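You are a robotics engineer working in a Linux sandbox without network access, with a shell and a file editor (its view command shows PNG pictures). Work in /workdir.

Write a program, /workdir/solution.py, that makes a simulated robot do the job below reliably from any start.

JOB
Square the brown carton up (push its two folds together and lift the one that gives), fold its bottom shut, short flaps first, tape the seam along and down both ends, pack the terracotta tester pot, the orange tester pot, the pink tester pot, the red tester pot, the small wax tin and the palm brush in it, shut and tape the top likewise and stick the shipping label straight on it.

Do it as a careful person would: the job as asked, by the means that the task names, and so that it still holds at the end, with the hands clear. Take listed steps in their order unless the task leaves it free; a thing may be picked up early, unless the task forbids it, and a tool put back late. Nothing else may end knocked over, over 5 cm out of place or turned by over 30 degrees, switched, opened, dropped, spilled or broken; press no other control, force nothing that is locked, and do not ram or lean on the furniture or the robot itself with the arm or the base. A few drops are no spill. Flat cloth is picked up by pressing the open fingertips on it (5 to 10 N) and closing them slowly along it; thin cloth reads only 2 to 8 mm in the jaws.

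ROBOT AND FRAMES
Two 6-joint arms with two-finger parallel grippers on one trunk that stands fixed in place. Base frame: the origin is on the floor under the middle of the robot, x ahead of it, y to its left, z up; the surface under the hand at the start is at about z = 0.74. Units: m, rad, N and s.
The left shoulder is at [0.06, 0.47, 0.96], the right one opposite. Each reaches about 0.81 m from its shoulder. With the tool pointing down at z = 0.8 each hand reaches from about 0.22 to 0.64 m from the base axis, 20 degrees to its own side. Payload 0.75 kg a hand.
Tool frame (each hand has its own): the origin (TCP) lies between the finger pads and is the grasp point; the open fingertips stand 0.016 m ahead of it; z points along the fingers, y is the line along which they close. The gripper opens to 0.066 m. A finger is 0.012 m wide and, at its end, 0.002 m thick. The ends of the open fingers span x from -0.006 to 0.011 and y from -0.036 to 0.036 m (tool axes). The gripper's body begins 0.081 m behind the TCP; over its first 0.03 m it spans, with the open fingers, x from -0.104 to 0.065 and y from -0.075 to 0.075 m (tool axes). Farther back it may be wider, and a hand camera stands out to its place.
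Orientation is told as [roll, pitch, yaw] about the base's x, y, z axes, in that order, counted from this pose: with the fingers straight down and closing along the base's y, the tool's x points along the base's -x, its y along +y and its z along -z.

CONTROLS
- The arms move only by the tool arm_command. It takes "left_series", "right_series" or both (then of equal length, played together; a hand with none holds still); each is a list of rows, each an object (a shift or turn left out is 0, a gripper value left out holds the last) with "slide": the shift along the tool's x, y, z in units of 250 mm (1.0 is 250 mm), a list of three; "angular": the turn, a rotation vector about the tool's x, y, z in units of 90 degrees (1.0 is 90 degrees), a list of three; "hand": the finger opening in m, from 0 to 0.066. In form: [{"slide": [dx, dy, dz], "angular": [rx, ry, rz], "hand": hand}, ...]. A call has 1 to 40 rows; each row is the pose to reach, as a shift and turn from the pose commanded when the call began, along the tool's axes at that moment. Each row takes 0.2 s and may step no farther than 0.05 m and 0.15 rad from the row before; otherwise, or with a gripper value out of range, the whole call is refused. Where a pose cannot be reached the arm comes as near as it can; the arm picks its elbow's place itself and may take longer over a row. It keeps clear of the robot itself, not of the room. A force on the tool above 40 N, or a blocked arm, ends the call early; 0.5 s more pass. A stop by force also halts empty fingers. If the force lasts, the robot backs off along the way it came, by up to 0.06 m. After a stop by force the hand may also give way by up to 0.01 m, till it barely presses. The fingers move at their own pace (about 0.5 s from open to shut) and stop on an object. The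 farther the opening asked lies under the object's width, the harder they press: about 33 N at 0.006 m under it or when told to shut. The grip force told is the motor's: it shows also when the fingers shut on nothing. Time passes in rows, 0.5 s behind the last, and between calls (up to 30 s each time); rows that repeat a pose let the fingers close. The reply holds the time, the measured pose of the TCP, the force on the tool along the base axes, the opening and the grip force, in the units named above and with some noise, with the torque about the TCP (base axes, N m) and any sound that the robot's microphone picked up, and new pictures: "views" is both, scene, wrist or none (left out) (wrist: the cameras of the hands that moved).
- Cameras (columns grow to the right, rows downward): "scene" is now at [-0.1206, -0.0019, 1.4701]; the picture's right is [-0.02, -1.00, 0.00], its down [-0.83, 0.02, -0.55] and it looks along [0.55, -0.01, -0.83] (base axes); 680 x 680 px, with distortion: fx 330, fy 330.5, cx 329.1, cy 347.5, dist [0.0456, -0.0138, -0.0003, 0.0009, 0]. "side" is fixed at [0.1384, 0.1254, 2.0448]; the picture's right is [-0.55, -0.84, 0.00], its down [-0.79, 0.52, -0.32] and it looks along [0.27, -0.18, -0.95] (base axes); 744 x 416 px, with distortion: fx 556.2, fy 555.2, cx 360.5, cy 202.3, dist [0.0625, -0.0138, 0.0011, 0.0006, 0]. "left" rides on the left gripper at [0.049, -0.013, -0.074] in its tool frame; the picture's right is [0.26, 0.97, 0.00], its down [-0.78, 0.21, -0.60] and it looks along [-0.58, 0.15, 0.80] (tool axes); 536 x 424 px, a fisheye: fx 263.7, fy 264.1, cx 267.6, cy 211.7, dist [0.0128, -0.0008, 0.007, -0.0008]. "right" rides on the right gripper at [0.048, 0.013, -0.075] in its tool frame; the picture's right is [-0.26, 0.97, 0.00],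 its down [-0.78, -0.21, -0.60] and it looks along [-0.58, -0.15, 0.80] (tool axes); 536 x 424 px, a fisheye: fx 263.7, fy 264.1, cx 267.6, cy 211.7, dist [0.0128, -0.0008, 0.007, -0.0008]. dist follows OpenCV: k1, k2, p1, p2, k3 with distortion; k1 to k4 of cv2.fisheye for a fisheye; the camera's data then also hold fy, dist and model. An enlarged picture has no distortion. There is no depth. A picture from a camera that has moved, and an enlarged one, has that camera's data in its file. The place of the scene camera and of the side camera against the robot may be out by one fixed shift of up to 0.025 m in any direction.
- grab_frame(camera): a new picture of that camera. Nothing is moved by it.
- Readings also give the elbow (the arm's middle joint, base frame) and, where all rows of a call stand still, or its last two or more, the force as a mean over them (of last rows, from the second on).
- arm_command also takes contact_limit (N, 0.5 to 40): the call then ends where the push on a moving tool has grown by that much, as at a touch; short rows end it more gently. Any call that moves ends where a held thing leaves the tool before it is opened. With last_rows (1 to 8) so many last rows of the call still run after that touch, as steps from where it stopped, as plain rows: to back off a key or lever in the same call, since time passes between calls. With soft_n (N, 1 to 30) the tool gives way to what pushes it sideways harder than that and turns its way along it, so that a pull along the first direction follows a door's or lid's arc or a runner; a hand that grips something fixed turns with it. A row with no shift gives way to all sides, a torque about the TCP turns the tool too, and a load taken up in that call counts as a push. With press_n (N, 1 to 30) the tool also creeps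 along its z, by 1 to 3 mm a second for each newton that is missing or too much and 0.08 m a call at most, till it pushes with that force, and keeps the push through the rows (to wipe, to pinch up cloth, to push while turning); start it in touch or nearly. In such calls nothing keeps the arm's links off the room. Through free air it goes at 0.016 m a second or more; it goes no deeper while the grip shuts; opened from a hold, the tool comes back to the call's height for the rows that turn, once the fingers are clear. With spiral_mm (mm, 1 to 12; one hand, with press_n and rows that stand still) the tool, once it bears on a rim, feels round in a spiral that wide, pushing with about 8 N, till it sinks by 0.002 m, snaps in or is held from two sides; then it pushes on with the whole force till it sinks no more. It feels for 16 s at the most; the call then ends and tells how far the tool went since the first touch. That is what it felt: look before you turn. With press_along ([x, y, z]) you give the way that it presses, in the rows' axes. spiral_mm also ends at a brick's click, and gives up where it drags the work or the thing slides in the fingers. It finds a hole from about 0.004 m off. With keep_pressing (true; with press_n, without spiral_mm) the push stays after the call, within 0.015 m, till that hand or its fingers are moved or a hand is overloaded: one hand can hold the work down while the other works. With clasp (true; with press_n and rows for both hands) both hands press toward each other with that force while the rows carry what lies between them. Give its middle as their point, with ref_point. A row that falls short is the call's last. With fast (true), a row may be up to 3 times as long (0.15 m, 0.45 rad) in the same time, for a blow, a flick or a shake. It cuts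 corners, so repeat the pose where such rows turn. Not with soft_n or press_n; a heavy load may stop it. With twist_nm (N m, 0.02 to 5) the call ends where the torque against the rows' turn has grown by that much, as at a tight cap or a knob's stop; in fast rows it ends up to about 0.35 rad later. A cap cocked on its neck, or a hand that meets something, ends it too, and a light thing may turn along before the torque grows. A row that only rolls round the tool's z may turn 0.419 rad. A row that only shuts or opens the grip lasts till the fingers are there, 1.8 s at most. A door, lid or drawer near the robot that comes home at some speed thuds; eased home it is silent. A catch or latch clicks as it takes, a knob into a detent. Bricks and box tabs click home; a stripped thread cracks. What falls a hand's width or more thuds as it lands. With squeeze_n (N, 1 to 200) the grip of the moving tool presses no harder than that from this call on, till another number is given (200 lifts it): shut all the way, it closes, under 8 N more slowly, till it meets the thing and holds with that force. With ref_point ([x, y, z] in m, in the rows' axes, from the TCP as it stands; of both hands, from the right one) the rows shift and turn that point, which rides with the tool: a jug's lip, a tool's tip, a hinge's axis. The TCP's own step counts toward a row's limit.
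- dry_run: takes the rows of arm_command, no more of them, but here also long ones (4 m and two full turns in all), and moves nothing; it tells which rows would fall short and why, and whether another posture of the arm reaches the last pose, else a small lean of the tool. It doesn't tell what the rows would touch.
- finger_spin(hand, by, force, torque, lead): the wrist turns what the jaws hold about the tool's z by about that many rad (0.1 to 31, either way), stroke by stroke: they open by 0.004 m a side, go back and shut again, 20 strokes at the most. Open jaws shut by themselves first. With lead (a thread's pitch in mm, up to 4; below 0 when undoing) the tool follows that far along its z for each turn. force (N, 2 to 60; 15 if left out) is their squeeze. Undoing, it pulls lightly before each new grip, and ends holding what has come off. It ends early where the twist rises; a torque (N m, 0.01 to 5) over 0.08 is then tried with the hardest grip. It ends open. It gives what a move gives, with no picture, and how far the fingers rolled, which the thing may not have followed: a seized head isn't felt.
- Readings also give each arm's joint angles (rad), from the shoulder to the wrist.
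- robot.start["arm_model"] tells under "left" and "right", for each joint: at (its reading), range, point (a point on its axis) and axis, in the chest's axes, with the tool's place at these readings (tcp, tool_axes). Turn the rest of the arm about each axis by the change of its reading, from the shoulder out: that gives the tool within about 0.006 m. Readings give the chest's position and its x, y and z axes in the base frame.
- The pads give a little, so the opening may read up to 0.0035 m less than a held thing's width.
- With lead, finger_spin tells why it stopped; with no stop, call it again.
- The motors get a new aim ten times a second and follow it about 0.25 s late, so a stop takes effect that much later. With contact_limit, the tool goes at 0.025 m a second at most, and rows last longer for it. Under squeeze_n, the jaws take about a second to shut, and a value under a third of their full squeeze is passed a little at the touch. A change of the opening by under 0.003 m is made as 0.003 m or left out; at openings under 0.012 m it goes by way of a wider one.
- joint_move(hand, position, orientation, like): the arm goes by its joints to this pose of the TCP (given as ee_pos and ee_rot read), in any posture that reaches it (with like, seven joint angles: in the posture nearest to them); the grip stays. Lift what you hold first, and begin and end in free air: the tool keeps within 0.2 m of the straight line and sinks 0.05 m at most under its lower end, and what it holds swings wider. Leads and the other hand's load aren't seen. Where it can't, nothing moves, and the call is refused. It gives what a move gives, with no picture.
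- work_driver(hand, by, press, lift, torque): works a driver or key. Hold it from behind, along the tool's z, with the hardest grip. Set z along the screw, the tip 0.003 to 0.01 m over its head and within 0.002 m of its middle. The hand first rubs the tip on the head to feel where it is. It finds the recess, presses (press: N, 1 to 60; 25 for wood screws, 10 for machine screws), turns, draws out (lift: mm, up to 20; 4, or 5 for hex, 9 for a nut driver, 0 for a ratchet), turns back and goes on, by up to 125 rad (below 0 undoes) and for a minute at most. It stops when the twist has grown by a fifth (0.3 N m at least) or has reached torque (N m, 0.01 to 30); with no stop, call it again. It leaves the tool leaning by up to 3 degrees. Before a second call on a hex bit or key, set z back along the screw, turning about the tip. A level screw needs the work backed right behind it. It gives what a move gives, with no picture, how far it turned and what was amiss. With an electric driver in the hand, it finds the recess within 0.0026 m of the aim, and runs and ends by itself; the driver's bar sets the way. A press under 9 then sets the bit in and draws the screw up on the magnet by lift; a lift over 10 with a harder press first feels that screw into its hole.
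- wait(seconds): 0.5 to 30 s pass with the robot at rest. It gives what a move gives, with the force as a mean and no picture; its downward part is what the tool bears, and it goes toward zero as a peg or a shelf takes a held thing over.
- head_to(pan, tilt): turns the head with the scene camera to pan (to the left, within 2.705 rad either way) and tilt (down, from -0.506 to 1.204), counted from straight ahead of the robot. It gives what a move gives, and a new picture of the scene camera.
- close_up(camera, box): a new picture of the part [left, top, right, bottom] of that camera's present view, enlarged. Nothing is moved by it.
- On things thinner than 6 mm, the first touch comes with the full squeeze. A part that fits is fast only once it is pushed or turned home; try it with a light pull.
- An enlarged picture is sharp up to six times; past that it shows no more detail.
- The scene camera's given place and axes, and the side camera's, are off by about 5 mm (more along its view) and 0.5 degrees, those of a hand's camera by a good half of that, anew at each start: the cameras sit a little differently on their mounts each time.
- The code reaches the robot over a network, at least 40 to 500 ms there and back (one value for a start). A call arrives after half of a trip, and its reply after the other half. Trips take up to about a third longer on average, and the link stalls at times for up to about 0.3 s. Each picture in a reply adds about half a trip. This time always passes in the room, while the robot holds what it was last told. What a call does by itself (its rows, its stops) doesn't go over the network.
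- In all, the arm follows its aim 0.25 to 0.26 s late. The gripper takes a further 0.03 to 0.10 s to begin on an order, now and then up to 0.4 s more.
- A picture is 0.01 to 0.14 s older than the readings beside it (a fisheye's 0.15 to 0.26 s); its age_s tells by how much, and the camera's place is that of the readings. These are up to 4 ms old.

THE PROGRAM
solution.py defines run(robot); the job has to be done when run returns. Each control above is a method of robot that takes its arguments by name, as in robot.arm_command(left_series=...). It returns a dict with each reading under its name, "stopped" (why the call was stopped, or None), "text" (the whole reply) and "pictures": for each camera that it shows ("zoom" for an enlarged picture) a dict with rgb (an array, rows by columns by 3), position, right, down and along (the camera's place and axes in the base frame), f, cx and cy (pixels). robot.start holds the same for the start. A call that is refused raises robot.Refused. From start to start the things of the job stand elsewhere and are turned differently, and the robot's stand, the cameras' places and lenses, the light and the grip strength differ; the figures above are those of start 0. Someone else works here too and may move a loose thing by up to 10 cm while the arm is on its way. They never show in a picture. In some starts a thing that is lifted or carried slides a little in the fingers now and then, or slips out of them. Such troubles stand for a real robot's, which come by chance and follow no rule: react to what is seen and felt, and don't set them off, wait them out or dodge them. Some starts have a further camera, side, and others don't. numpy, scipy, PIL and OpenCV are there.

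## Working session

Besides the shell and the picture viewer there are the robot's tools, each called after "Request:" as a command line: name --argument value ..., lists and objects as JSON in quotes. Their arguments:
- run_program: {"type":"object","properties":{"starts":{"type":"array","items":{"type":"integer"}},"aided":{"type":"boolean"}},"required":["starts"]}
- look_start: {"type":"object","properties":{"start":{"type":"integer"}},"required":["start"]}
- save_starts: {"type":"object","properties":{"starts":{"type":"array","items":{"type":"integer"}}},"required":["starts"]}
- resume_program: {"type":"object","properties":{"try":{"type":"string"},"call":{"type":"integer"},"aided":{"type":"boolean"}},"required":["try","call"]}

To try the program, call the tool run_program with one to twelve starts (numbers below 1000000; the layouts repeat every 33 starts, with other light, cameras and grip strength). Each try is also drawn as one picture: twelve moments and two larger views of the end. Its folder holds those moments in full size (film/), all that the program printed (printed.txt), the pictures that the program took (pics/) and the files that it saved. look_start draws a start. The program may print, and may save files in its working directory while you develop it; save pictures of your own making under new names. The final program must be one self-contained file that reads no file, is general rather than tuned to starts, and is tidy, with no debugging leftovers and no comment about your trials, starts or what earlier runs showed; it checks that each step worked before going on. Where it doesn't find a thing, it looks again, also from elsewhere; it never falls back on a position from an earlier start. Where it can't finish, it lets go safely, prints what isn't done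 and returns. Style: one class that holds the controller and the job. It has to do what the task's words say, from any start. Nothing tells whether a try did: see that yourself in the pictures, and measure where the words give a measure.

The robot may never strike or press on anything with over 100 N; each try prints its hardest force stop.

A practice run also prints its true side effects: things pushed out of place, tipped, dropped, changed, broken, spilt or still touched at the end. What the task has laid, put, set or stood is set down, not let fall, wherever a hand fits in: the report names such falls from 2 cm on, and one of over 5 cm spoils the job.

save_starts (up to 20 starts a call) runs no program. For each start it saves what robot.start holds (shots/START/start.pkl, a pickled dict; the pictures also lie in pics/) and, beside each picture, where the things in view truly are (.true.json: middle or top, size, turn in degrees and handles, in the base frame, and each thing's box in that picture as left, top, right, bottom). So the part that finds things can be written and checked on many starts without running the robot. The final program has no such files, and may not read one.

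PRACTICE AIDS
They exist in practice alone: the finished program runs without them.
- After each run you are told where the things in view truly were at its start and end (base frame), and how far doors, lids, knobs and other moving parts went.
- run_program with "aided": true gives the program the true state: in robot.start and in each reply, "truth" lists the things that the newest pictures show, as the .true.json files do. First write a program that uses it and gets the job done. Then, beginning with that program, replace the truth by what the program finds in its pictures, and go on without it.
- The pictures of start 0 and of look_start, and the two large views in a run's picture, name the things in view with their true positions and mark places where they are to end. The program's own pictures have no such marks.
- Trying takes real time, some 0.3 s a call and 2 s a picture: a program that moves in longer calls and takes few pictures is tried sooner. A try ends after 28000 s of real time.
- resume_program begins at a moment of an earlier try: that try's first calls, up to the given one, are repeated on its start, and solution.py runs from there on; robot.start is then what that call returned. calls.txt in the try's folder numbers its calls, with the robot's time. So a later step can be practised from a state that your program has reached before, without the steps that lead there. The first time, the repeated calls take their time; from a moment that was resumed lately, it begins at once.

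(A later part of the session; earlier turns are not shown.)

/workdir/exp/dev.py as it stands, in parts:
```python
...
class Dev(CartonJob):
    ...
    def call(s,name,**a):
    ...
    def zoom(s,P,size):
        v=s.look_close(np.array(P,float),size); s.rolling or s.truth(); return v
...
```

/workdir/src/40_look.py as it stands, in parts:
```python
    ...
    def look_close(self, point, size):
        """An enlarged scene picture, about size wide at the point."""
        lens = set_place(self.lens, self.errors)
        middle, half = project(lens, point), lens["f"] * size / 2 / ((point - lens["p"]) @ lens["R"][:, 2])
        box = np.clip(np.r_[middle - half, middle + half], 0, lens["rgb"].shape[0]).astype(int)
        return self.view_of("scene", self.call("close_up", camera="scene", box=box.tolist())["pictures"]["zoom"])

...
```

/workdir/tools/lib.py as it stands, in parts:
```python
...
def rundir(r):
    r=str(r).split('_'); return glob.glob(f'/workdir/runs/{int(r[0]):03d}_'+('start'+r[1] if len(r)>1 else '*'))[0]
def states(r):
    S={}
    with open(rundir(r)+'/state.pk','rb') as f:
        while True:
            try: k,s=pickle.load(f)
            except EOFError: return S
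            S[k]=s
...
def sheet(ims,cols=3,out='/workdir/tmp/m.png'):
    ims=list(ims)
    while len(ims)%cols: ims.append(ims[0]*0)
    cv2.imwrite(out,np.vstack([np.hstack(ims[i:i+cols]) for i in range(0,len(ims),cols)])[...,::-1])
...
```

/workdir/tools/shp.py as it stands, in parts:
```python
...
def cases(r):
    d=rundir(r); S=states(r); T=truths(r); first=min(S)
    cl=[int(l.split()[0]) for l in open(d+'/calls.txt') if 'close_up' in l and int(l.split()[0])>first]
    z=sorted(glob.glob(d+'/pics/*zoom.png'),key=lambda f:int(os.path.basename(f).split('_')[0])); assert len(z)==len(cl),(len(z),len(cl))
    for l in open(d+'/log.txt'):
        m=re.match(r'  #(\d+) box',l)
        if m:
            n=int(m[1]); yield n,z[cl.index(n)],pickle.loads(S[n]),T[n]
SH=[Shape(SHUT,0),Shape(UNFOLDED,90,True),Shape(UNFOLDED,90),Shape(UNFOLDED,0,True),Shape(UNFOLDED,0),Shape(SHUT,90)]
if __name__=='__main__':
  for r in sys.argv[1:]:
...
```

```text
the folds didn't give; trying again
stopped in row 6 (right hand): the held thing left the tool; the commanded pose is now the measured one; trying again
The carton is packed, taped and labelled.

start 10: the program ran to its end; ended at 1607 s after 870 calls; force stops 1, the hardest at 42 N; side effects: none; picture: runs/128_start10/film.png
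truly, at the start (base frame, m): brown carton middle [0.4, -0.239, 0.742], turned -92.0 degrees; terracotta tester pot middle [0.291, -0.038, 0.766], turned 125.0 degrees; brown carton inside top [0.355, -0.237, 0.823], turned -92.0 degrees; orange tester pot middle [0.296, 0.068, 0.766], turned -113.0 degrees; pink tester pot middle [0.454, -0.08, 0.766], turned -100.0 degrees; red tester pot middle [0.604, -0.139, 0.766], turned 10.0 degrees; small wax tin middle [0.378, 0.01, 0.754], turned 71.0 degrees; palm brush middle [0.452, 0.023, 0.771], turned 101.0 degrees; shipping label middle [0.596, 0.044, 0.815], turned -107.0 degrees; brown carton back wall middle [0.393, -0.398, 0.751], turned to 178.0 degrees (shut 90.0, open 0.0); brown carton left bottom flap middle [0.314, -0.205, 0.748], turned to 0.0 degrees (shut 90.0, open 0.0); brown carton back top flap middle [0.484, -0.402, 0.751], turned to 0.0 degrees (shut 90.0, open 0.0); brown carton left wall middle [0.401, -0.208, 0.748], turned to 2.0 degrees (shut 90.0, open 0.0); brown carton back bottom flap middle [0.302, -0.394, 0.751], turned to 0.0 degrees (shut 90.0, open 0.0); label feeder middle [0.621, 0.037, 0.777], turned -107.0 degrees; brown carton front top flap middle [0.491, -0.242, 0.742], turned to 0.0 degrees (shut 90.0, open 0.0)
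truly, at the end (base frame, m): brown carton middle [0.466, -0.142, 0.792], turned -58.0 degrees; terracotta tester pot middle [0.432, -0.174, 0.769], turned 111.0 degrees; brown carton inside top [0.397, -0.185, 0.748], turned -58.0 degrees; orange tester pot middle [0.36, -0.216, 0.769], turned -30.0 degrees; pink tester pot middle [0.467, -0.222, 0.773], turned -155.0 degrees; red tester pot middle [0.399, -0.263, 0.773], turned -126.0 degrees; small wax tin middle [0.4, -0.119, 0.761], turned -169.0 degrees; palm brush middle [0.326, -0.158, 0.778], turned -136.0 degrees; shipping label middle [0.369, -0.202, 0.845], turned -147.0 degrees; brown carton right top flap middle [0.434, -0.248, 0.839], turned to 89.9 degrees (shut 90.0, open 0.0); brown carton back top flap middle [0.364, -0.21, 0.843], turned to 90.2 degrees (shut 90.0, open 0.0); brown carton back wall middle [0.329, -0.232, 0.792], turned to 91.7 degrees (shut 90.0, open 0.0); brown carton right wall middle [0.457, -0.282, 0.792], turned to 88.3 degrees (shut 90.0, open 0.0); red tape gun middle [0.521, -0.613, 0.769], turned 0.0 degrees; spindle middle [0.365, -0.865, 0.808], turned -90.0 degrees; brown carton back bottom flap middle [0.364, -0.21, 0.742], turned to 90.0 degrees (shut 90.0, open 0.0)
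truly, parts that move: brown carton back wall turns from 90 (shut) to 0 (open) degrees: 178 at the start, 45 to 178 on the way, 91.7 at the end; brown carton left bottom flap turns from 90 (shut) to 0 (open) degrees: 0 at the start, 0 to 103.6 on the way, 89.7 at the end; brown carton back top flap turns from 90 (shut) to 0 (open) degrees: 0 at the start, -0.5 to 90.3 on the way, 90.2 at the end; brown carton left wall turns from 90 (shut) to 0 (open) degrees: 2 at the start, 2 to 135 on the way, 88.3 at the end; brown carton back bottom flap turns from 90 (shut) to 0 (open) degrees: 0 at the start, 0 to 90.3 on the way, 90 at the end; brown carton front top flap turns from 90 (shut) to 0 (open) degrees: 0 at the start, -0.7 to 90.3 on the way, 90.2 at the end; brown carton front bottom flap turns from 90 (shut) to 0 (open) degrees: 0 at the start, -0.5 to 90.3 on the way, 90 at the end; brown carton left top flap turns from 90 (shut) to 0 (open) degrees: 0 at the start, 0 to 102.2 on the way, 89.9 at the end
stopped in row 5 (right hand): the force on the tool passed its limit at 42 N (the readings are from after the stop); the commanded pose is now the measured one; trying again
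The carton is packed, taped and labelled.

start 13: the program ran to its end; ended at 1807 s after 1097 calls; force stops 1, the hardest at 50 N; side effects: none; picture: runs/128_start13/film.png
truly, at the start (base frame, m): terracotta tester pot middle [0.391, 0.027, 0.766], turned 76.0 degrees; brown carton inside top [0.411, -0.214, 0.823], turned -103.0 degrees; orange tester pot middle [0.321, 0.031, 0.766], turned -10.0 degrees; pink tester pot middle [0.407, 0.108, 0.766], turned -172.0 degrees; red tester pot middle [0.545, -0.05, 0.766], turned -48.0 degrees; small wax tin middle [0.547, 0.117, 0.754], turned -179.0 degrees; palm brush middle [0.421, -0.045, 0.771], turned 142.0 degrees; shipping label middle [0.636, 0.055, 0.815], turned -97.0 degrees; brown carton left wall middle [0.461, -0.194, 0.748], turned to 2.0 degrees (shut 90.0, open 0.0); brown carton back wall middle [0.419, -0.38, 0.751], turned to 178.0 degrees (shut 90.0, open 0.0); brown carton front bottom flap middle [0.365, -0.204, 0.742], turned to 0.0 degrees (shut 90.0, open 0.0); brown carton left bottom flap middle [0.375, -0.175, 0.748], turned to 0.0 degrees (shut 90.0, open 0.0); brown carton back bottom flap middle [0.33, -0.36, 0.751], turned to 0.0 degrees (shut 90.0, open 0.0); brown carton left top flap middle [0.546, -0.214, 0.748], turned to 0.0 degrees (shut 90.0, open 0.0); brown carton front top flap middle [0.543, -0.244, 0.742], turned to 0.0 degrees (shut 90.0, open 0.0); brown carton back top flap middle [0.508, -0.4, 0.751], turned to 0.0 degrees (shut 90.0, open 0.0)
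truly, at the end (base frame, m): brown carton middle [0.466, -0.144, 0.792], turned -58.0 degrees; terracotta tester pot middle [0.429, -0.172, 0.769], turned 48.0 degrees; brown carton inside top [0.397, -0.187, 0.748], turned -58.0 degrees; orange tester pot middle [0.356, -0.219, 0.769], turned 124.0 degrees; pink tester pot middle [0.461, -0.216, 0.773], turned 129.0 degrees; red tester pot middle [0.396, -0.262, 0.773], turned 108.0 degrees; small wax tin middle [0.393, -0.114, 0.761], turned 8.0 degrees; palm brush middle [0.332, -0.156, 0.778], turned -162.0 degrees; shipping label middle [0.369, -0.205, 0.845], turned -146.0 degrees; brown carton right top flap middle [0.434, -0.249, 0.839], turned to 89.9 degrees (shut 90.0, open 0.0); brown carton back top flap middle [0.363, -0.211, 0.843], turned to 90.2 degrees (shut 90.0, open 0.0); brown carton back wall middle [0.329, -0.232, 0.792], turned to 91.0 degrees (shut 90.0, open 0.0); brown carton right wall middle [0.456, -0.283, 0.792], turned to 89.0 degrees (shut 90.0, open 0.0); red tape gun middle [0.499, -0.663, 0.769], turned -10.0 degrees; brown carton back bottom flap middle [0.363, -0.211, 0.742], turned to 90.0 degrees (shut 90.0, open 0.0); brown carton front top flap middle [0.432, -0.165, 0.843], turned to 90.2 degrees (shut 90.0, open 0.0)
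truly, parts that move: brown carton left wall turns from 90 (shut) to 0 (open) degrees: 2 at the start, 2 to 135 on the way, 89 at the end; brown carton back wall turns from 90 (shut) to 0 (open) degrees: 178 at the start, 45 to 178 on the way, 91 at the end; brown carton front bottom flap turns from 90 (shut) to 0 (open) degrees: 0 at the start, -0.4 to 90.3 on the way, 90 at the end; brown carton left bottom flap turns from 90 (shut) to 0 (open) degrees: 0 at the start, 0 to 104.8 on the way, 89.7 at the end; brown carton back bottom flap turns from 90 (shut) to 0 (open) degrees: 0 at the start, 0 to 90.3 on the way, 90 at the end; brown carton left top flap turns from 90 (shut) to 0 (open) degrees: 0 at the start, 0 to 104.7 on the way, 89.9 at the end; brown carton front top flap turns from 90 (shut) to 0 (open) degrees: 0 at the start, -0.8 to 90.3 on the way, 90.2 at the end; brown carton back top flap turns from 90 (shut) to 0 (open) degrees: 0 at the start, -0.8 to 90.3 on the way, 90.2 at the end
stopped in row 7 (right hand): the force on the tool passed its limit at 50 N (the readings are from after the stop); the commanded pose is now the measured one; trying again
stopped in row 1 (left hand): the held thing left the tool; the commanded pose is now the measured one; trying again
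the wax tin is not where it was; trying again
the wax tin is not where it was; trying again
the wax tin is not where it was; trying again
the wax tin is not where it was; trying again
The carton is packed, taped and labelled.

start 14: the program ran to its end; ended at 775 s after 390 calls; force stops 1, the hardest at 42 N; side effects: none; picture: runs/128_start14/film.png
truly, at the start (base frame, m): brown carton middle [0.433, -0.185, 0.742], turned -69.0 degrees; terracotta tester pot middle [0.317, 0.06, 0.766], turned 131.0 degrees; brown carton inside top [0.391, -0.201, 0.823], turned -69.0 degrees; orange tester pot middle [0.292, 0.185, 0.766], turned 35.0 degrees; pink tester pot middle [0.403, -0.006, 0.766], turned -156.0 degrees; red tester pot middle [0.512, 0.069, 0.766], turned 18.0 degrees; small wax tin middle [0.411, 0.082, 0.754], turned -22.0 degrees; palm brush middle [0.325, -0.023, 0.771], turned 12.0 degrees; shipping label middle [0.618, 0.059, 0.815], turned -78.0 degrees; brown carton left bottom flap middle [0.34, -0.188, 0.748], turned to 0.0 degrees (shut 90.0, open 0.0); brown carton front bottom flap middle [0.347, -0.217, 0.742], turned to 0.0 degrees (shut 90.0, open 0.0); brown carton left wall middle [0.422, -0.156, 0.748], turned to 2.0 degrees (shut 90.0, open 0.0); brown carton left top flap middle [0.503, -0.125, 0.748], turned to 0.0 degrees (shut 90.0, open 0.0); brown carton front top flap middle [0.518, -0.152, 0.742], turned to 0.0 degrees (shut 90.0, open 0.0); brown carton back bottom flap middle [0.405, -0.367, 0.751], turned to 0.0 degrees (shut 90.0, open 0.0); brown carton back wall middle [0.49, -0.334, 0.751], turned to 178.0 degrees (shut 90.0, open 0.0)
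truly, at the end (base frame, m): brown carton middle [0.519, -0.187, 0.871], turned -65.0 degrees; terracotta tester pot middle [0.55, 0.167, 0.766], turned -178.0 degrees; brown carton inside top [0.594, -0.153, 0.916], turned -65.0 degrees; orange tester pot middle [0.292, 0.185, 0.766], turned 35.0 degrees; pink tester pot middle [0.471, 0.134, 0.766], turned -133.0 degrees; red tester pot middle [0.512, 0.069, 0.766], turned 18.0 degrees; small wax tin middle [0.411, 0.082, 0.754], turned -22.0 degrees; palm brush middle [0.348, 0.133, 0.771], turned 16.0 degrees; shipping label middle [0.618, 0.059, 0.815], turned -78.0 degrees; red tape gun middle [0.474, -0.519, 0.769], turned 5.0 degrees; spindle middle [0.365, -0.815, 0.808], turned -90.0 degrees; spindle middle [0.365, -0.875, 0.808], turned -90.0 degrees
truly, parts that move: brown carton left bottom flap turns from 90 (shut) to 0 (open) degrees: 0 at the start, 0 to 105.5 on the way, 89.9 at the end; brown carton front bottom flap turns from 90 (shut) to 0 (open) degrees: 0 at the start, -0.3 to 90.3 on the way, 90.2 at the end; brown carton left wall turns from 90 (shut) to 0 (open) degrees: 2 at the start, 2 to 135 on the way, 88.1 at the end; brown carton left top flap turns from 90 (shut) to 0 (open) degrees: 0 at the start, 0 to 0 on the way, -0 at the end; brown carton front top flap turns from 90 (shut) to 0 (open) degrees: 0 at the start, -1.8 to 0.3 on the way, -1.8 at the end; brown carton back bottom flap turns from 90 (shut) to 0 (open) degrees: 0 at the start, 0 to 90.3 on the way, 90.2 at the end; brown carton back wall turns from 90 (shut) to 0 (open) degrees: 178 at the start, 45 to 178 on the way, 91.9 at the end; brown carton back top flap turns from 90 (shut) to 0 (open) degrees: 0 at the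 start, 0 to 0.4 on the way, 0.4 at the end
stopped in row 1 (left hand): the held thing left the tool; the commanded pose is now the measured one; trying again
stopped in row 31 (right hand): the force on the tool passed its limit at 42 N (the readings are from after the stop); the commanded pose is now the measured one; trying again
the right hand can't reach [ 0.484 -0.16   1.008]; trying again
Stopped, as the carton isn't as it should be. Not done: packing; shutting the top; taping the top; labelling.

start 22: the program ran to its end; ended at 945 s after 498 calls; force stops 0; side effects: none; picture: runs/128_start22/film.png
truly, at the start (base frame, m): brown carton middle [0.48, -0.005, 0.742], turned -90.0 degrees; terracotta tester pot middle [0.656, 0.117, 0.766], turned 44.0 degrees; brown carton inside top [0.435, -0.005, 0.823], turned -90.0 degrees; orange tester pot middle [0.316, 0.181, 0.766], turned 121.0 degrees; pink tester pot middle [0.449, 0.139, 0.766], turned -119.0 degrees; red tester pot middle [0.467, 0.268, 0.766], turned -69.0 degrees; small wax tin middle [0.548, 0.328, 0.754], turned -126.0 degrees; palm brush middle [0.35, 0.31, 0.771], turned 65.0 degrees; shipping label middle [0.64, 0.225, 0.815], turned -90.0 degrees; brown carton left bottom flap middle [0.393, 0.025, 0.748], turned to 0.0 degrees (shut 90.0, open 0.0); brown carton front bottom flap middle [0.389, -0.005, 0.742], turned to 0.0 degrees (shut 90.0, open 0.0); brown carton left wall middle [0.48, 0.025, 0.748], turned to 2.0 degrees (shut 90.0, open 0.0); brown carton back bottom flap middle [0.389, -0.165, 0.751], turned to 0.0 degrees (shut 90.0, open 0.0); brown carton back wall middle [0.48, -0.165, 0.751], turned to 178.0 degrees (shut 90.0, open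 0.0); brown carton left top flap middle [0.567, 0.025, 0.748], turned to 0.0 degrees (shut 90.0, open 0.0); brown carton front top flap middle [0.571, -0.005, 0.742], turned to 0.0 degrees (shut 90.0, open 0.0)
truly, at the end (base frame, m): brown carton middle [0.467, -0.146, 0.792], turned -59.0 degrees; terracotta tester pot middle [0.656, 0.117, 0.766], turned 44.0 degrees; orange tester pot middle [0.316, 0.181, 0.766], turned 121.0 degrees; pink tester pot middle [0.41, 0.169, 0.766], turned -120.0 degrees; red tester pot middle [0.467, 0.268, 0.766], turned -69.0 degrees; small wax tin middle [0.548, 0.328, 0.754], turned -126.0 degrees; palm brush middle [0.35, 0.31, 0.771], turned 65.0 degrees; shipping label middle [0.64, 0.225, 0.815], turned -90.0 degrees; spindle middle [0.415, -0.665, 0.808], turned -90.0 degrees; spindle middle [0.415, -0.725, 0.808], turned -90.0 degrees; brown carton back top flap middle [0.329, -0.234, 0.884], turned to 1.0 degrees (shut 90.0, open 0.0); brown carton right top flap middle [0.455, -0.286, 0.88], turned to 0.0 degrees (shut 90.0, open 0.0); brown carton right wall middle [0.455, -0.286, 0.792], turned to 88.0 degrees (shut 90.0, open 0.0); brown carton back wall middle [0.329, -0.234, 0.792], turned to 92.0 degrees (shut 90.0, open 0.0); red tape gun middle [0.515, -0.426, 0.769], turned 10.0 degrees; brown carton right bottom flap middle [0.433, -0.252, 0.746], turned to 89.9 degrees (shut 90.0, open 0.0)
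truly, parts that move: brown carton left bottom flap turns from 90 (shut) to 0 (open) degrees: 0 at the start, 0 to 105.1 on the way, 89.9 at the end; brown carton front bottom flap turns from 90 (shut) to 0 (open) degrees: 0 at the start, -0.5 to 90.3 on the way, 90.2 at the end; brown carton left wall turns from 90 (shut) to 0 (open) degrees: 2 at the start, 2 to 135 on the way, 88 at the end; brown carton back bottom flap turns from 90 (shut) to 0 (open) degrees: 0 at the start, 0 to 90.3 on the way, 90.2 at the end; brown carton back wall turns from 90 (shut) to 0 (open) degrees: 178 at the start, 45 to 178 on the way, 92 at the end; brown carton left top flap turns from 90 (shut) to 0 (open) degrees: 0 at the start, 0 to 0.4 on the way, 0.3 at the end; brown carton front top flap turns from 90 (shut) to 0 (open) degrees: 0 at the start, 0 to 0.7 on the way, 0.7 at the end; brown carton right bottom flap turns from 90 (shut) to 0 (open) degrees: -0 at the start, -0 to 101.6 on the way, 89.9 at the end
no hand can move the terracotta pot aside; trying again
no hand can move the terracotta pot aside; trying again
no hand can move the terracotta pot aside; trying again
no hand can move the terracotta pot aside; trying again
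no hand can move the terracotta pot aside; trying again
no hand can move the terracotta pot aside; trying again
no hand can move the terracotta pot aside; trying again
Stopped, as no hand can move the terracotta pot aside. Not done: packing; shutting the top; taping the top; labelling.

start 4: the program ran to its end; ended at 2004 s after 1030 calls; force stops 0; side effects: none; picture: runs/128_start4/film.png
truly, at the start (base frame, m): terracotta tester pot middle [0.456, 0.105, 0.766], turned -129.0 degrees; brown carton inside top [0.481, -0.133, 0.823], turned -130.0 degrees; orange tester pot middle [0.364, 0.097, 0.766], turned 123.0 degrees; pink tester pot middle [0.471, 0.18, 0.766], turned 92.0 degrees; red tester pot middle [0.384, 0.18, 0.766], turned 179.0 degrees; small wax tin middle [0.573, 0.18, 0.754], turned 83.0 degrees; palm brush middle [0.558, 0.081, 0.771], turned -86.0 degrees; shipping label middle [0.672, 0.127, 0.815], turned -72.0 degrees; brown carton back bottom flap middle [0.343, -0.226, 0.751], turned to 0.0 degrees (shut 90.0, open 0.0); brown carton right bottom flap middle [0.327, -0.252, 0.745], turned to -0.0 degrees (shut 90.0, open 0.0); brown carton front bottom flap middle [0.445, -0.103, 0.742], turned to 0.0 degrees (shut 90.0, open 0.0); brown carton left bottom flap middle [0.467, -0.082, 0.748], turned to 0.0 degrees (shut 90.0, open 0.0); brown carton back wall middle [0.414, -0.285, 0.751], turned to 178.0 degrees (shut 90.0, open 0.0); brown carton left wall middle [0.535, -0.138, 0.748], turned to 2.0 degrees (shut 90.0, open 0.0); brown carton back top flap middle [0.484, -0.343, 0.751], turned to 0.0 degrees (shut 90.0, open 0.0); brown carton front top flap middle [0.586, -0.22, 0.742], turned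 to 0.0 degrees (shut 90.0, open 0.0)
truly, at the end (base frame, m): brown carton middle [0.437, -0.094, 0.792], turned -60.0 degrees; terracotta tester pot middle [0.401, -0.126, 0.769], turned -163.0 degrees; orange tester pot middle [0.332, -0.163, 0.769], turned -92.0 degrees; pink tester pot middle [0.43, -0.173, 0.773], turned 19.0 degrees; red tester pot middle [0.366, -0.212, 0.773], turned 17.0 degrees; small wax tin middle [0.363, -0.064, 0.761], turned 95.0 degrees; palm brush middle [0.299, -0.104, 0.778], turned 27.0 degrees; shipping label middle [0.672, 0.127, 0.815], turned -72.0 degrees; spindle middle [0.415, -0.765, 0.808], turned -90.0 degrees; red tape gun middle [0.555, -0.52, 0.769], turned 8.0 degrees; brown carton right top flap middle [0.401, -0.198, 0.839], turned to 90.0 degrees (shut 90.0, open 0.0); brown carton right wall middle [0.421, -0.233, 0.792], turned to 88.7 degrees (shut 90.0, open 0.0); spindle middle [0.415, -0.825, 0.808], turned -90.0 degrees; brown carton back top flap middle [0.331, -0.157, 0.843], turned to 90.2 degrees (shut 90.0, open 0.0); brown carton back wall middle [0.296, -0.177, 0.792], turned to 91.3 degrees (shut 90.0, open 0.0); brown carton back bottom flap middle [0.331, -0.157, 0.742], turned to 90.0 degrees (shut 90.0, open 0.0)
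truly, parts that move: brown carton back bottom flap turns from 90 (shut) to 0 (open) degrees: 0 at the start, 0 to 90.3 on the way, 90 at the end; brown carton right bottom flap turns from 90 (shut) to 0 (open) degrees: -0 at the start, -0 to 102.7 on the way, 89.7 at the end; brown carton front bottom flap turns from 90 (shut) to 0 (open) degrees: 0 at the start, -0.3 to 90.3 on the way, 90 at the end; brown carton left bottom flap turns from 90 (shut) to 0 (open) degrees: 0 at the start, 0 to 105.4 on the way, 89.7 at the end; brown carton back wall turns from 90 (shut) to 0 (open) degrees: 178 at the start, 45 to 178 on the way, 91.3 at the end; brown carton left wall turns from 90 (shut) to 0 (open) degrees: 2 at the start, 2 to 135 on the way, 88.7 at the end; brown carton back top flap turns from 90 (shut) to 0 (open) degrees: 0 at the start, -0.6 to 90.3 on the way, 90.2 at the end; brown carton front top flap turns from 90 (shut) to 0 (open) degrees: 0 at the start, -0.1 to 90.3 on the way, 90.3 at the end
stopped in row 9 (right hand): the held thing left the tool; the commanded pose is now the measured one; trying again
the right hand can't reach [0.228 0.115 0.955]
Stopped, as the tape doesn't lie as it should. Not done: taping the top; labelling.

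start 5: the program ran to its end; ended at 1442 s after 828 calls; force stops 0; side effects: none; picture: runs/128_start5/film.png
truly, at the start (base frame, m): brown carton middle [0.415, -0.157, 0.742], turned -89.0 degrees; terracotta tester pot middle [0.312, 0.012, 0.766], turned 170.0 degrees; brown carton inside top [0.371, -0.158, 0.823], turned -89.0 degrees; orange tester pot middle [0.302, 0.126, 0.766], turned -67.0 degrees; pink tester pot middle [0.39, 0.06, 0.766], turned 115.0 degrees; red tester pot middle [0.393, 0.14, 0.766], turned 125.0 degrees; small wax tin middle [0.515, 0.155, 0.754], turned 127.0 degrees; palm brush middle [0.484, 0.015, 0.771], turned -109.0 degrees; shipping label middle [0.63, 0.098, 0.815], turned -81.0 degrees; label feeder middle [0.655, 0.102, 0.777], turned -81.0 degrees; brown carton left bottom flap middle [0.327, -0.129, 0.748], turned to 0.0 degrees (shut 90.0, open 0.0); brown carton front bottom flap middle [0.324, -0.159, 0.742], turned to 0.0 degrees (shut 90.0, open 0.0); brown carton left wall middle [0.414, -0.126, 0.748], turned to 2.0 degrees (shut 90.0, open 0.0); brown carton back bottom flap middle [0.328, -0.319, 0.751], turned to 0.0 degrees (shut 90.0, open 0.0); brown carton left top flap middle [0.502, -0.124, 0.748], turned to 0.0 degrees (shut 90.0, open 0.0); brown carton back wall middle [0.419, -0.316, 0.751], turned to 178.0 degrees (shut 90.0, open 0.0)
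truly, at the end (base frame, m): brown carton middle [0.468, -0.148, 0.792], turned -59.0 degrees; terracotta tester pot middle [0.439, -0.173, 0.769], turned 159.0 degrees; orange tester pot middle [0.363, -0.22, 0.769], turned 71.0 degrees; pink tester pot middle [0.465, -0.222, 0.773], turned 30.0 degrees; red tester pot middle [0.399, -0.267, 0.773], turned -32.0 degrees; small wax tin middle [0.396, -0.117, 0.761], turned 140.0 degrees; palm brush middle [0.334, -0.157, 0.778], turned 12.0 degrees; shipping label middle [0.368, -0.208, 0.845], turned -150.0 degrees; brown carton right top flap middle [0.434, -0.253, 0.839], turned to 89.9 degrees (shut 90.0, open 0.0); brown carton back top flap middle [0.364, -0.214, 0.843], turned to 90.2 degrees (shut 90.0, open 0.0); brown carton back wall middle [0.329, -0.234, 0.792], turned to 91.4 degrees (shut 90.0, open 0.0); brown carton right wall middle [0.456, -0.287, 0.792], turned to 88.6 degrees (shut 90.0, open 0.0); spindle middle [0.365, -0.815, 0.808], turned -90.0 degrees; red tape gun middle [0.549, -0.535, 0.769], turned -2.0 degrees; brown carton back bottom flap middle [0.364, -0.214, 0.742], turned to 90.0 degrees (shut 90.0, open 0.0); spindle middle [0.365, -0.875, 0.808], turned -90.0 degrees
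truly, parts that move: brown carton left bottom flap turns from 90 (shut) to 0 (open) degrees: 0 at the start, 0 to 105.4 on the way, 89.7 at the end; brown carton front bottom flap turns from 90 (shut) to 0 (open) degrees: 0 at the start, -0.4 to 90.3 on the way, 90 at the end; brown carton left wall turns from 90 (shut) to 0 (open) degrees: 2 at the start, 2 to 134.8 on the way, 88.6 at the end; brown carton back bottom flap turns from 90 (shut) to 0 (open) degrees: 0 at the start, 0 to 90.3 on the way, 90 at the end; brown carton left top flap turns from 90 (shut) to 0 (open) degrees: 0 at the start, 0 to 101.8 on the way, 89.9 at the end; brown carton back wall turns from 90 (shut) to 0 (open) degrees: 178 at the start, 45.2 to 178 on the way, 91.4 at the end; brown carton front top flap turns from 90 (shut) to 0 (open) degrees: 0 at the start, -0.3 to 90.3 on the way, 90.2 at the end; brown carton back top flap turns from 90 (shut) to 0 (open) degrees: 0 at the start, 0 to 90.3 on the way, 90.2 at the end
the pink pot is not where it was; trying again
The carton is packed, taped and labelled.

start 6: the program ran to its end; ended at 1490 s after 837 calls; force stops 0; side effects: none; picture: runs/128_start6/film.png
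truly, at the start (base frame, m): brown carton middle [0.378, -0.126, 0.742], turned -78.0 degrees; terracotta tester pot middle [0.315, 0.048, 0.766], turned 80.0 degrees; brown carton inside top [0.334, -0.135, 0.823], turned -78.0 degrees; orange tester pot middle [0.475, 0.074, 0.766], turned -94.0 degrees; pink tester pot middle [0.388, 0.109, 0.766], turned 28.0 degrees; red tester pot middle [0.405, 0.188, 0.766], turned -114.0 degrees; small wax tin middle [0.492, 0.171, 0.754], turned 120.0 degrees; palm brush middle [0.575, 0.195, 0.771], turned -142.0 degrees; shipping label middle [0.58, 0.09, 0.815], turned -91.0 degrees; brown carton left bottom flap middle [0.286, -0.114, 0.748], turned to 0.0 degrees (shut 90.0, open 0.0); brown carton front bottom flap middle [0.288, -0.145, 0.742], turned to 0.0 degrees (shut 90.0, open 0.0); brown carton left wall middle [0.371, -0.096, 0.748], turned to 2.0 degrees (shut 90.0, open 0.0); brown carton back bottom flap middle [0.322, -0.301, 0.751], turned to 0.0 degrees (shut 90.0, open 0.0); brown carton back wall middle [0.411, -0.282, 0.751], turned to 178.0 degrees (shut 90.0, open 0.0); brown carton left top flap middle [0.457, -0.078, 0.748], turned to 0.0 degrees (shut 90.0, open 0.0); brown carton front top flap middle [0.467, -0.106, 0.742], turned to 0.0 degrees (shut 90.0, open 0.0)
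truly, at the end (base frame, m): brown carton middle [0.469, -0.148, 0.792], turned -60.0 degrees; terracotta tester pot middle [0.445, -0.173, 0.769], turned 48.0 degrees; orange tester pot middle [0.359, -0.225, 0.769], turned 27.0 degrees; pink tester pot middle [0.469, -0.229, 0.773], turned -31.0 degrees; red tester pot middle [0.398, -0.264, 0.773], turned 77.0 degrees; small wax tin middle [0.398, -0.118, 0.761], turned 126.0 degrees; palm brush middle [0.334, -0.158, 0.778], turned 2.0 degrees; shipping label middle [0.377, -0.202, 0.845], turned -148.0 degrees; spindle middle [0.365, -0.765, 0.808], turned -90.0 degrees; red tape gun middle [0.489, -0.542, 0.769], turned 3.0 degrees; brown carton right top flap middle [0.435, -0.253, 0.839], turned to 89.9 degrees (shut 90.0, open 0.0); brown carton back top flap middle [0.365, -0.213, 0.843], turned to 90.2 degrees (shut 90.0, open 0.0); brown carton back wall middle [0.33, -0.234, 0.792], turned to 91.1 degrees (shut 90.0, open 0.0); brown carton right wall middle [0.456, -0.288, 0.792], turned to 88.9 degrees (shut 90.0, open 0.0); spindle middle [0.365, -0.825, 0.808], turned -90.0 degrees; brown carton back bottom flap middle [0.365, -0.213, 0.742], turned to 90.0 degrees (shut 90.0, open 0.0)
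truly, parts that move: brown carton left bottom flap turns from 90 (shut) to 0 (open) degrees: 0 at the start, 0 to 106.9 on the way, 89.7 at the end; brown carton front bottom flap turns from 90 (shut) to 0 (open) degrees: 0 at the start, 0 to 90.3 on the way, 90 at the end; brown carton left wall turns from 90 (shut) to 0 (open) degrees: 2 at the start, 2 to 135 on the way, 88.9 at the end; brown carton back bottom flap turns from 90 (shut) to 0 (open) degrees: 0 at the start, 0 to 90.3 on the way, 90 at the end; brown carton back wall turns from 90 (shut) to 0 (open) degrees: 178 at the start, 45 to 178 on the way, 91.1 at the end; brown carton left top flap turns from 90 (shut) to 0 (open) degrees: 0 at the start, 0 to 103.9 on the way, 89.9 at the end; brown carton front top flap turns from 90 (shut) to 0 (open) degrees: 0 at the start, -0.5 to 90.3 on the way, 90.2 at the end; brown carton back top flap turns from 90 (shut) to 0 (open) degrees: 0 at the start, 0 to 90.3 on the way, 90.2 at the end
The carton is packed, taped and labelled.

start 9: the program ran to its end; ended at 1658 s after 853 calls; force stops 1, the hardest at 42 N; side effects: none; picture: runs/128_start9/film.png
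truly, at the start (base frame, m): terracotta tester pot middle [0.323, 0.061, 0.766], turned -97.0 degrees; brown carton inside top [0.356, -0.091, 0.823], turned -90.0 degrees; orange tester pot middle [0.298, 0.155, 0.766], turned -130.0 degrees; pink tester pot middle [0.401, 0.088, 0.766], turned 135.0 degrees; red tester pot middle [0.386, 0.173, 0.766], turned -68.0 degrees; small wax tin middle [0.499, 0.183, 0.754], turned -93.0 degrees; palm brush middle [0.518, 0.104, 0.771], turned -68.0 degrees; shipping label middle [0.611, 0.14, 0.815], turned -100.0 degrees; brown carton left bottom flap middle [0.313, -0.061, 0.748], turned to 0.0 degrees (shut 90.0, open 0.0); brown carton front bottom flap middle [0.309, -0.091, 0.742], turned to 0.0 degrees (shut 90.0, open 0.0); brown carton left wall middle [0.4, -0.061, 0.748], turned to 2.0 degrees (shut 90.0, open 0.0); brown carton back bottom flap middle [0.308, -0.251, 0.751], turned to 0.0 degrees (shut 90.0, open 0.0); brown carton back wall middle [0.399, -0.251, 0.751], turned to 178.0 degrees (shut 90.0, open 0.0); brown carton left top flap middle [0.488, -0.062, 0.748], turned to 0.0 degrees (shut 90.0, open 0.0); brown carton front top flap middle [0.492, -0.092, 0.742], turned to 0.0 degrees (shut 90.0, open 0.0); brown carton back top flap middle [0.49, -0.252, 0.751], turned to 0.0 degrees (shut 90.0, open 0.0)
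truly, at the end (base frame, m): brown carton middle [0.47, -0.142, 0.792], turned -60.0 degrees; terracotta tester pot middle [0.435, -0.174, 0.769], turned -123.0 degrees; orange tester pot middle [0.364, -0.218, 0.769], turned 30.0 degrees; pink tester pot middle [0.464, -0.223, 0.773], turned 65.0 degrees; red tester pot middle [0.401, -0.259, 0.773], turned 133.0 degrees; small wax tin middle [0.401, -0.115, 0.761], turned -82.0 degrees; palm brush middle [0.333, -0.154, 0.778], turned 1.0 degrees; shipping label middle [0.379, -0.198, 0.845], turned -149.0 degrees; red tape gun middle [0.471, -0.47, 0.769], turned 4.0 degrees; spindle middle [0.365, -0.765, 0.808], turned -90.0 degrees; brown carton right top flap middle [0.435, -0.247, 0.839], turned to 89.9 degrees (shut 90.0, open 0.0); brown carton back top flap middle [0.366, -0.208, 0.843], turned to 90.2 degrees (shut 90.0, open 0.0); brown carton right wall middle [0.457, -0.282, 0.792], turned to 88.5 degrees (shut 90.0, open 0.0); brown carton back wall middle [0.331, -0.228, 0.792], turned to 91.5 degrees (shut 90.0, open 0.0); spindle middle [0.365, -0.825, 0.808], turned -90.0 degrees; brown carton back bottom flap middle [0.366, -0.208, 0.742], turned to 90.0 degrees (shut 90.0, open 0.0)
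truly, parts that move: brown carton left bottom flap turns from 90 (shut) to 0 (open) degrees: 0 at the start, 0 to 105.2 on the way, 89.7 at the end; brown carton front bottom flap turns from 90 (shut) to 0 (open) degrees: 0 at the start, 0 to 90.3 on the way, 90 at the end; brown carton left wall turns from 90 (shut) to 0 (open) degrees: 2 at the start, 2 to 135 on the way, 88.5 at the end; brown carton back bottom flap turns from 90 (shut) to 0 (open) degrees: 0 at the start, 0 to 90.3 on the way, 90 at the end; brown carton back wall turns from 90 (shut) to 0 (open) degrees: 178 at the start, 45 to 178 on the way, 91.5 at the end; brown carton left top flap turns from 90 (shut) to 0 (open) degrees: 0 at the start, 0 to 101.7 on the way, 89.9 at the end; brown carton front top flap turns from 90 (shut) to 0 (open) degrees: 0 at the start, -0.2 to 90.3 on the way, 90.2 at the end; brown carton back top flap turns from 90 (shut) to 0 (open) degrees: 0 at the start, 0 to 90.3 on the way, 90.2 at the end
stopped in row 8 (left hand): the force on the tool passed its limit at 42 N (the readings are from after the stop); the commanded pose is now the measured one; trying again
The carton is packed, taped and labelled.

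start 12: the program ran to its end; ended at 1578 s after 871 calls; force stops 1, the hardest at 47 N; side effects: none; picture: runs/128_start12/film.png
truly, at the start (base frame, m): brown carton middle [0.416, -0.19, 0.742], turned -51.0 degrees; terracotta tester pot middle [0.353, -0.009, 0.766], turned 14.0 degrees; brown carton inside top [0.381, -0.218, 0.823], turned -51.0 degrees; orange tester pot middle [0.311, 0.167, 0.766], turned 172.0 degrees; pink tester pot middle [0.307, 0.091, 0.766], turned -28.0 degrees; red tester pot middle [0.421, 0.057, 0.766], turned -91.0 degrees; small wax tin middle [0.395, 0.146, 0.754], turned 63.0 degrees; palm brush middle [0.504, 0.046, 0.771], turned 138.0 degrees; shipping label middle [0.638, 0.098, 0.815], turned -114.0 degrees; brown carton left bottom flap middle [0.329, -0.221, 0.748], turned to 0.0 degrees (shut 90.0, open 0.0); brown carton left wall middle [0.397, -0.167, 0.748], turned to 2.0 degrees (shut 90.0, open 0.0); brown carton front bottom flap middle [0.344, -0.247, 0.742], turned to 0.0 degrees (shut 90.0, open 0.0); brown carton left top flap middle [0.465, -0.112, 0.748], turned to 0.0 degrees (shut 90.0, open 0.0); brown carton front top flap middle [0.487, -0.134, 0.742], turned to 0.0 degrees (shut 90.0, open 0.0); label feeder middle [0.662, 0.087, 0.777], turned -114.0 degrees; brown carton back bottom flap middle [0.444, -0.372, 0.751], turned to 0.0 degrees (shut 90.0, open 0.0)
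truly, at the end (base frame, m): brown carton middle [0.465, -0.152, 0.792], turned -60.0 degrees; terracotta tester pot middle [0.436, -0.182, 0.769], turned -36.0 degrees; orange tester pot middle [0.359, -0.223, 0.769], turned -73.0 degrees; pink tester pot middle [0.461, -0.228, 0.773], turned -106.0 degrees; red tester pot middle [0.393, -0.265, 0.773], turned 106.0 degrees; small wax tin middle [0.392, -0.116, 0.761], turned 79.0 degrees; palm brush middle [0.33, -0.163, 0.778], turned 161.0 degrees; shipping label middle [0.37, -0.205, 0.845], turned -149.0 degrees; brown carton right top flap middle [0.43, -0.257, 0.839], turned to 89.9 degrees (shut 90.0, open 0.0); brown carton back top flap middle [0.361, -0.217, 0.843], turned to 90.2 degrees (shut 90.0, open 0.0); brown carton back wall middle [0.326, -0.237, 0.792], turned to 91.6 degrees (shut 90.0, open 0.0); brown carton right wall middle [0.451, -0.291, 0.792], turned to 88.4 degrees (shut 90.0, open 0.0); spindle middle [0.365, -0.815, 0.808], turned -90.0 degrees; red tape gun middle [0.522, -0.599, 0.769], turned 0.0 degrees; brown carton back bottom flap middle [0.361, -0.217, 0.742], turned to 90.0 degrees (shut 90.0, open 0.0); spindle middle [0.365, -0.875, 0.808], turned -90.0 degrees
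truly, parts that move: brown carton left bottom flap turns from 90 (shut) to 0 (open) degrees: 0 at the start, 0 to 104.3 on the way, 89.7 at the end; brown carton left wall turns from 90 (shut) to 0 (open) degrees: 2 at the start, 2 to 135 on the way, 88.4 at the end; brown carton front bottom flap turns from 90 (shut) to 0 (open) degrees: 0 at the start, 0 to 90.3 on the way, 90 at the end; brown carton left top flap turns from 90 (shut) to 0 (open) degrees: 0 at the start, -0.3 to 102.1 on the way, 89.9 at the end; brown carton front top flap turns from 90 (shut) to 0 (open) degrees: 0 at the start, -0.9 to 90.3 on the way, 90.2 at the end; brown carton back bottom flap turns from 90 (shut) to 0 (open) degrees: 0 at the start, 0 to 90.3 on the way, 90 at the end; brown carton back wall turns from 90 (shut) to 0 (open) degrees: 178 at the start, 45 to 178 on the way, 91.6 at the end; brown carton back top flap turns from 90 (shut) to 0 (open) degrees: 0 at the start, 0 to 90.3 on the way, 90.2 at the end
the palm brush is not where it was; trying again
stopped in row 5 (right hand): the force on the tool passed its limit at 47 N (the readings are from after the stop); the commanded pose is now the measured one; trying again
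The carton is packed, taped and labelled.
```

```bash
cd /workdir; for s in 14 4; do echo "=== $s"; grep -v -E "seeks|things|confirm|lowered|> pick|flat" runs/128_start$s/log.txt | cut -c1-190 | tail -$([ $s = 14 ] && echo 30 || echo 42); done
```

```text
=== 14
  @264 brown carton [0.32, -0.222, 0.871] y-61.0 t90 | Bb=90 Bw=92 Fb=90 Lb=90 Lt=-0 Lw=88 Rb=90
#264 t=522 real=515 > take_gun
  #267 gun [ 0.438 -0.542  3.676] 
#277 t=545 real=548 > start_strip
  hold q 0.80 44.3 [-3  2  1]
  #282 [161  37   8] true [162  34   9] ax [-6 -4] lean 52 rot [ 0 -2  0] F [10  7 -6] box 1 o21.6
#297 t=586 real=607 > finish_strip
  leans [-72, -76, -76, -76, -76]
   #312 heard ['rip', 'snap']
#316 t=634 real=660 > let_go right
#320 t=647 real=672 > put_gun_back
  #347 box [ 0.434 -0.173  0.823] -59.7 q 95/18 94/19 93/6 94/13 skew 2.8 (0, 0) 90 True err 13 35 -48 0.9 n4
  @347 brown carton [0.319, -0.222, 0.871] y-60.0 t90 | red tape gun [0.474, -0.519, 0.769] y5.0 t0 | Fb=90 Ft=-0 Rb=90 Rt=-0 Rw=88
#347 t=696 real=713 > stand_up
   #350 ["right hand out of reach, approached as far as the arm can: row 5 (row 5: the arm would meet the robot's body; short by 0.007 m and 0.0 rad)"]
   #353 ['stopped in row 31 (right hand): the force on the tool passed its limit at 42 N (the readings are from after the stop); the commanded pose is now the measured on']
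#353 !! stand_up: stopped in row 31 (right hand): the force on the tool passed its limit at 42 N (the readings are from after the stop); the commanded pose is now the measured one
#353 t=720 real=726 > let_go left
#357 t=723 real=729 > let_go right
  #365 box [ 0.547 -0.156  0.823] -60.5 q 83/32 83/32 82/12 75/34 skew 3.5 (0, 0) 90 True err 16 52 -64 0.1 n3
  @365 brown carton [0.426, -0.205, 0.871] y-60.0 t90 | red tape gun [0.474, -0.519, 0.769] y5.0 t0 | Fb=90 Ft=-1 Rb=90 Rw=88
#365 t=734 real=740 > stand_up
#370 !! stand_up: the right hand can't reach [ 0.484 -0.16   1.008]
#370 t=750 real=749 > let_go left
#374 t=754 real=752 > let_go right
  q  62/23 59/22 53/0 71/43
  @382 brown carton [0.519, -0.187, 0.871] y-65.0 t90 | red tape gun [0.474, -0.519, 0.769] y5.0 t0 | 
#382 t=766 real=763 > let_go left
#386 t=772 real=765 > let_go right
end #390 t=775 real=768
=== 4
  #826 box [ 0.396 -0.189  0.843] -58.3 q 86/16 83/16 87/0 90/0 92/3 skew 2.0 (50, 60) 90 False err -2 -3 0 0.2 n2
  @826 brown carton [0.467, -0.144, 0.792] y-58.0 t90 | red tape gun [0.553, -0.523, 0.769] y8.0 t0 | Bt=90 Bw=91 Rt=90 Rw=89
#831 t=1592 real=1464 > hold_seam
  #839 box [ 0.397 -0.189  0.843] -57.9 q 89/0 skew 0.8 (90, 90) 90 False err -1 -2 0 0.7 n4
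  @839 brown carton [0.467, -0.144, 0.792] y-58.0 t90 | Bt=90 Bw=91 Ft=90 Lb=90 Lt=90 Lw=89 Rt=90
#839 t=1612 real=1492 > take_gun
  #842 gun [ 0.513 -0.545  7.565] 
   #851 ['stopped in row 9 (right hand): the held thing left the tool; the commanded pose is now the measured one']
#851 !! take_gun: stopped in row 9 (right hand): the held thing left the tool; the commanded pose is now the measured one
#851 t=1632 real=1523 > let_go right
#855 t=1639 real=1530 > take_gun
  #858 gun [ 0.515 -0.55   8.26 ] 
#868 t=1660 real=1550 > start_strip
  hold q 0.83 38.4 [ 1 -6 -2]
  #873 [168  12   2] true [167  14   7] ax [-3 -2] lean 52 rot [0 0 0] F [10  6 -8] box 1 o21.8
#887 t=1697 real=1603 > finish_strip
  leans [-76, -75, -73, -71, -67]
   #903 heard ['rip', 'snap']
#906 t=1743 real=1671 > let_go right
#910 t=1754 real=1681 > put_gun_back
  taped 0.77 top
  taped 0.62 -0.1134
  #938 box [ 0.364 -0.137  0.843] -60.6 q 80/17 88/17 88/0 90/0 91/2 skew 1.6 (50, 60) 90 False err -1 -2 0 0.0 n2
  @938 brown carton [0.437, -0.094, 0.792] y-60.0 t90 | red tape gun [0.552, -0.522, 0.769] y8.0 t0 | Bt=90 Bw=91 Rt=90 Rw=89
#943 t=1823 real=1733 > hold_seam
  #951 box [ 0.365 -0.136  0.843] -60.5 q 89/2 skew -0.4 (90, 90) 90 False err -1 -1 0 0.1 n4
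  @951 brown carton [0.437, -0.094, 0.792] y-60.0 t90 | Bt=90 Bw=91 Ft=90 Lb=90 Lt=90 Lw=89 Rt=90
#951 t=1843 real=1763 > take_gun
  #954 gun [ 0.512 -0.544  7.873] 
#964 t=1864 real=1800 > start_strip
  hold q 0.86 39.0 [ 1 -7 -2]
  #969 [171  15   2] true [169  14   7] ax [-3 -2] lean 52 rot [ 0 -1  0] F [ 8  6 -9] box 1 o21.8
#983 t=1906 real=1875 > finish_strip
#991 !! finish_strip: the right hand can't reach [0.228 0.115 0.955]
#991 t=1926 real=1906 > let_go left
#995 t=1936 real=1923 > let_go right
   #997 heard ['snap']
#999 t=1949 real=1936 > put_gun_back
  taped 0.0 -0.1134
#1022 t=1996 real=1972 > let_go left
#1026 t=2000 real=1974 > let_go right
end #1030 t=2004 real=1976
```

```bash
cd /workdir && for s in 10 13 9 12 3; do echo "=== $s"; grep -B3 -A1 -E "^#[0-9]+ !!" runs/128_start$s/log.txt | grep -v -E "seeks|things|\['stopped" | cut -c1-150 | head -24; done
```

```text
=== 10
  #226 flat [  0.416  -0.196 -84.154] err 0 -4 0.1
#226 t=395 real=351 > turn_flat 4.154
#230 !! turn_flat: stopped in row 5 (right hand): the force on the tool passed its limit at 42 N (the readings are from after the stop); the commanded
#230 t=402 real=356 > let_go left
=== 13
  #197 flat [  0.414  -0.231 -81.78 ] err 0 -4 0.2
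#197 t=343 real=324 > turn_flat 8.78
#201 !! turn_flat: stopped in row 7 (right hand): the force on the tool passed its limit at 50 N (the readings are from after the stop); the commanded
#201 t=350 real=329 > let_go left
--
#681 t=1151 real=1062 > pick left wax tin 0.035
  confirm q 0.00
#686 !! pick: the wax tin is not where it was
#686 t=1160 real=1067 > let_go left
--
#718 t=1196 real=1100 > pick left wax tin 0.035
  confirm q 0.00
#723 !! pick: the wax tin is not where it was
#723 t=1205 real=1104 > let_go left
--
#790 t=1278 real=1172 > pick right wax tin 0.202
  confirm q 0.00
#795 !! pick: the wax tin is not where it was
#795 t=1292 real=1177 > let_go left
--
#863 t=1373 real=1249 > pick right wax tin 0.202
  confirm q 0.00
#868 !! pick: the wax tin is not where it was
#868 t=1386 real=1255 > let_go left
=== 9
#114 t=246 real=225 > open_carton 0.009
  #119 flat [  0.348  -0.182 -82.934] err -7 2 -0.4
#125 !! open_carton: stopped in row 8 (left hand): the force on the tool passed its limit at 42 N (the readings are from after the stop); the commande
#125 t=272 real=249 > let_go left
=== 12
  #89 lowered to -1 at [470 130]
#95 t=180 real=194 > pick right palm brush 0.035
  confirm q 0.05
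#100 !! pick: the palm brush is not where it was
#100 t=192 real=201 > let_go left
--
  #158 flat [  0.429  -0.202 -83.079] err 2 2 0.6
#158 t=289 real=284 > turn_flat 10.079
#162 !! turn_flat: stopped in row 5 (right hand): the force on the tool passed its limit at 47 N (the readings are from after the stop); the commanded
#162 t=296 real=288 > let_go left
=== 3
#68 t=125 real=148 > pick right palm brush 0.035
  confirm q -0.00
#73 !! pick: the palm brush is not where it was
#73 t=158 real=156 > let_go left
--
  #177 flat [  0.459  -0.209 -70.814] err -2 0 0.6
#177 t=352 real=315 > open_carton 0.009
  #182 flat [  0.459  -0.208 -70.755] err -3 0 0.6
#188 !! open_carton: the folds didn't give
#188 t=384 real=344 > let_go left
--
#624 t=1230 real=1114 > pick right red pot 0.202
  #629 confirm [ 1 -1] q 0.83 err [-3 -2]
#635 !! pick: stopped in row 6 (right hand): the held thing left the tool; the commanded pose is now the measured one
#635 t=1254 real=1128 > let_go left
```

```bash
cd /workdir && cat > tools/pic.py <<'P'
# pic.py RUN_START call... : zoom pictures taken at (or last before) these calls
from tools.lib import *
def zooms(r):
    d=rundir(r); first=min(states(r)); cl=[int(l.split()[0]) for l in open(d+'/calls.txt') if 'close_up' in l and int(l.split()[0])>first]
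    return dict(zip(cl,sorted(glob.glob(d+'/pics/*zoom.png'),key=lambda f:int(os.path.basename(f).split('_')[0]))))
if __name__=='__main__':
    ims=[]; size=int(os.environ.get('S',400))
    for a in sys.argv[1:]:
        if '_' in a: r=a; z=zooms(r); continue
        n=max(k for k in z if k<=int(a)); im=cv2.resize(cv2.imread(z[n])[...,::-1],(size,size),interpolation=cv2.INTER_AREA); cv2.putText(im,f'{r} {n}',(5,15),0,.5,(0,255,0)); ims.append(im)
    sheet(ims,min(len(ims),int(os.environ.get('C',3))))
P
cat > py <<'P'
#!/bin/bash
cd /workdir; PYTHONPATH=.:$PYTHONPATH exec python3 "$@"
P
chmod +x py; grep -v -E "seeks|things|confirm|lowered|> pick|flat" runs/128_start4/log.txt | cut -c1-150 | tail -56 | head -15; ./py tools/pic.py 128_14 344 347 128_4 821 933 1022 128_5 760
```

```text
#735 t=1386 real=1222 > hold_seam
  #743 box [ 0.396 -0.188  0.843] -58.3 q 90/9 skew -1.3 (90, 90) 90 False err -3 -2 0 0.2 n4
  @743 brown carton [0.468, -0.145, 0.792] y-58.0 t90 | Bt=90 Bw=91 Ft=90 Lb=90 Lt=90 Lw=89 Rt=90
#743 t=1409 real=1252 > take_gun
  #746 gun [ 0.511 -0.544  8.027] 
#756 t=1430 real=1286 > start_strip
  hold q 0.85 38.2 [ 1 -7 -2]
  #761 [169  12   2] true [167  12   8] ax [-2 -2] lean 52 rot [-1 -1  0] F [10  6 -8] box 2 o21.8 rip rip rip rip rip rip rip rip rip rip rip rip rip
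#775 t=1466 real=1343 > finish_strip
  leans [-76, -75, -73, -70, -67]
   #790 heard ['snap', 'rip', 'snap']
#794 t=1514 real=1406 > let_go right
#798 t=1525 real=1416 > put_gun_back
  taped 0.0 -0.1134
  #826 box [ 0.396 -0.189  0.843] -58.3 q 86/16 83/16 87/0 90/0 92/3 skew 2.0 (50, 60) 90 False err -2 -3 0 0.2 n2
```

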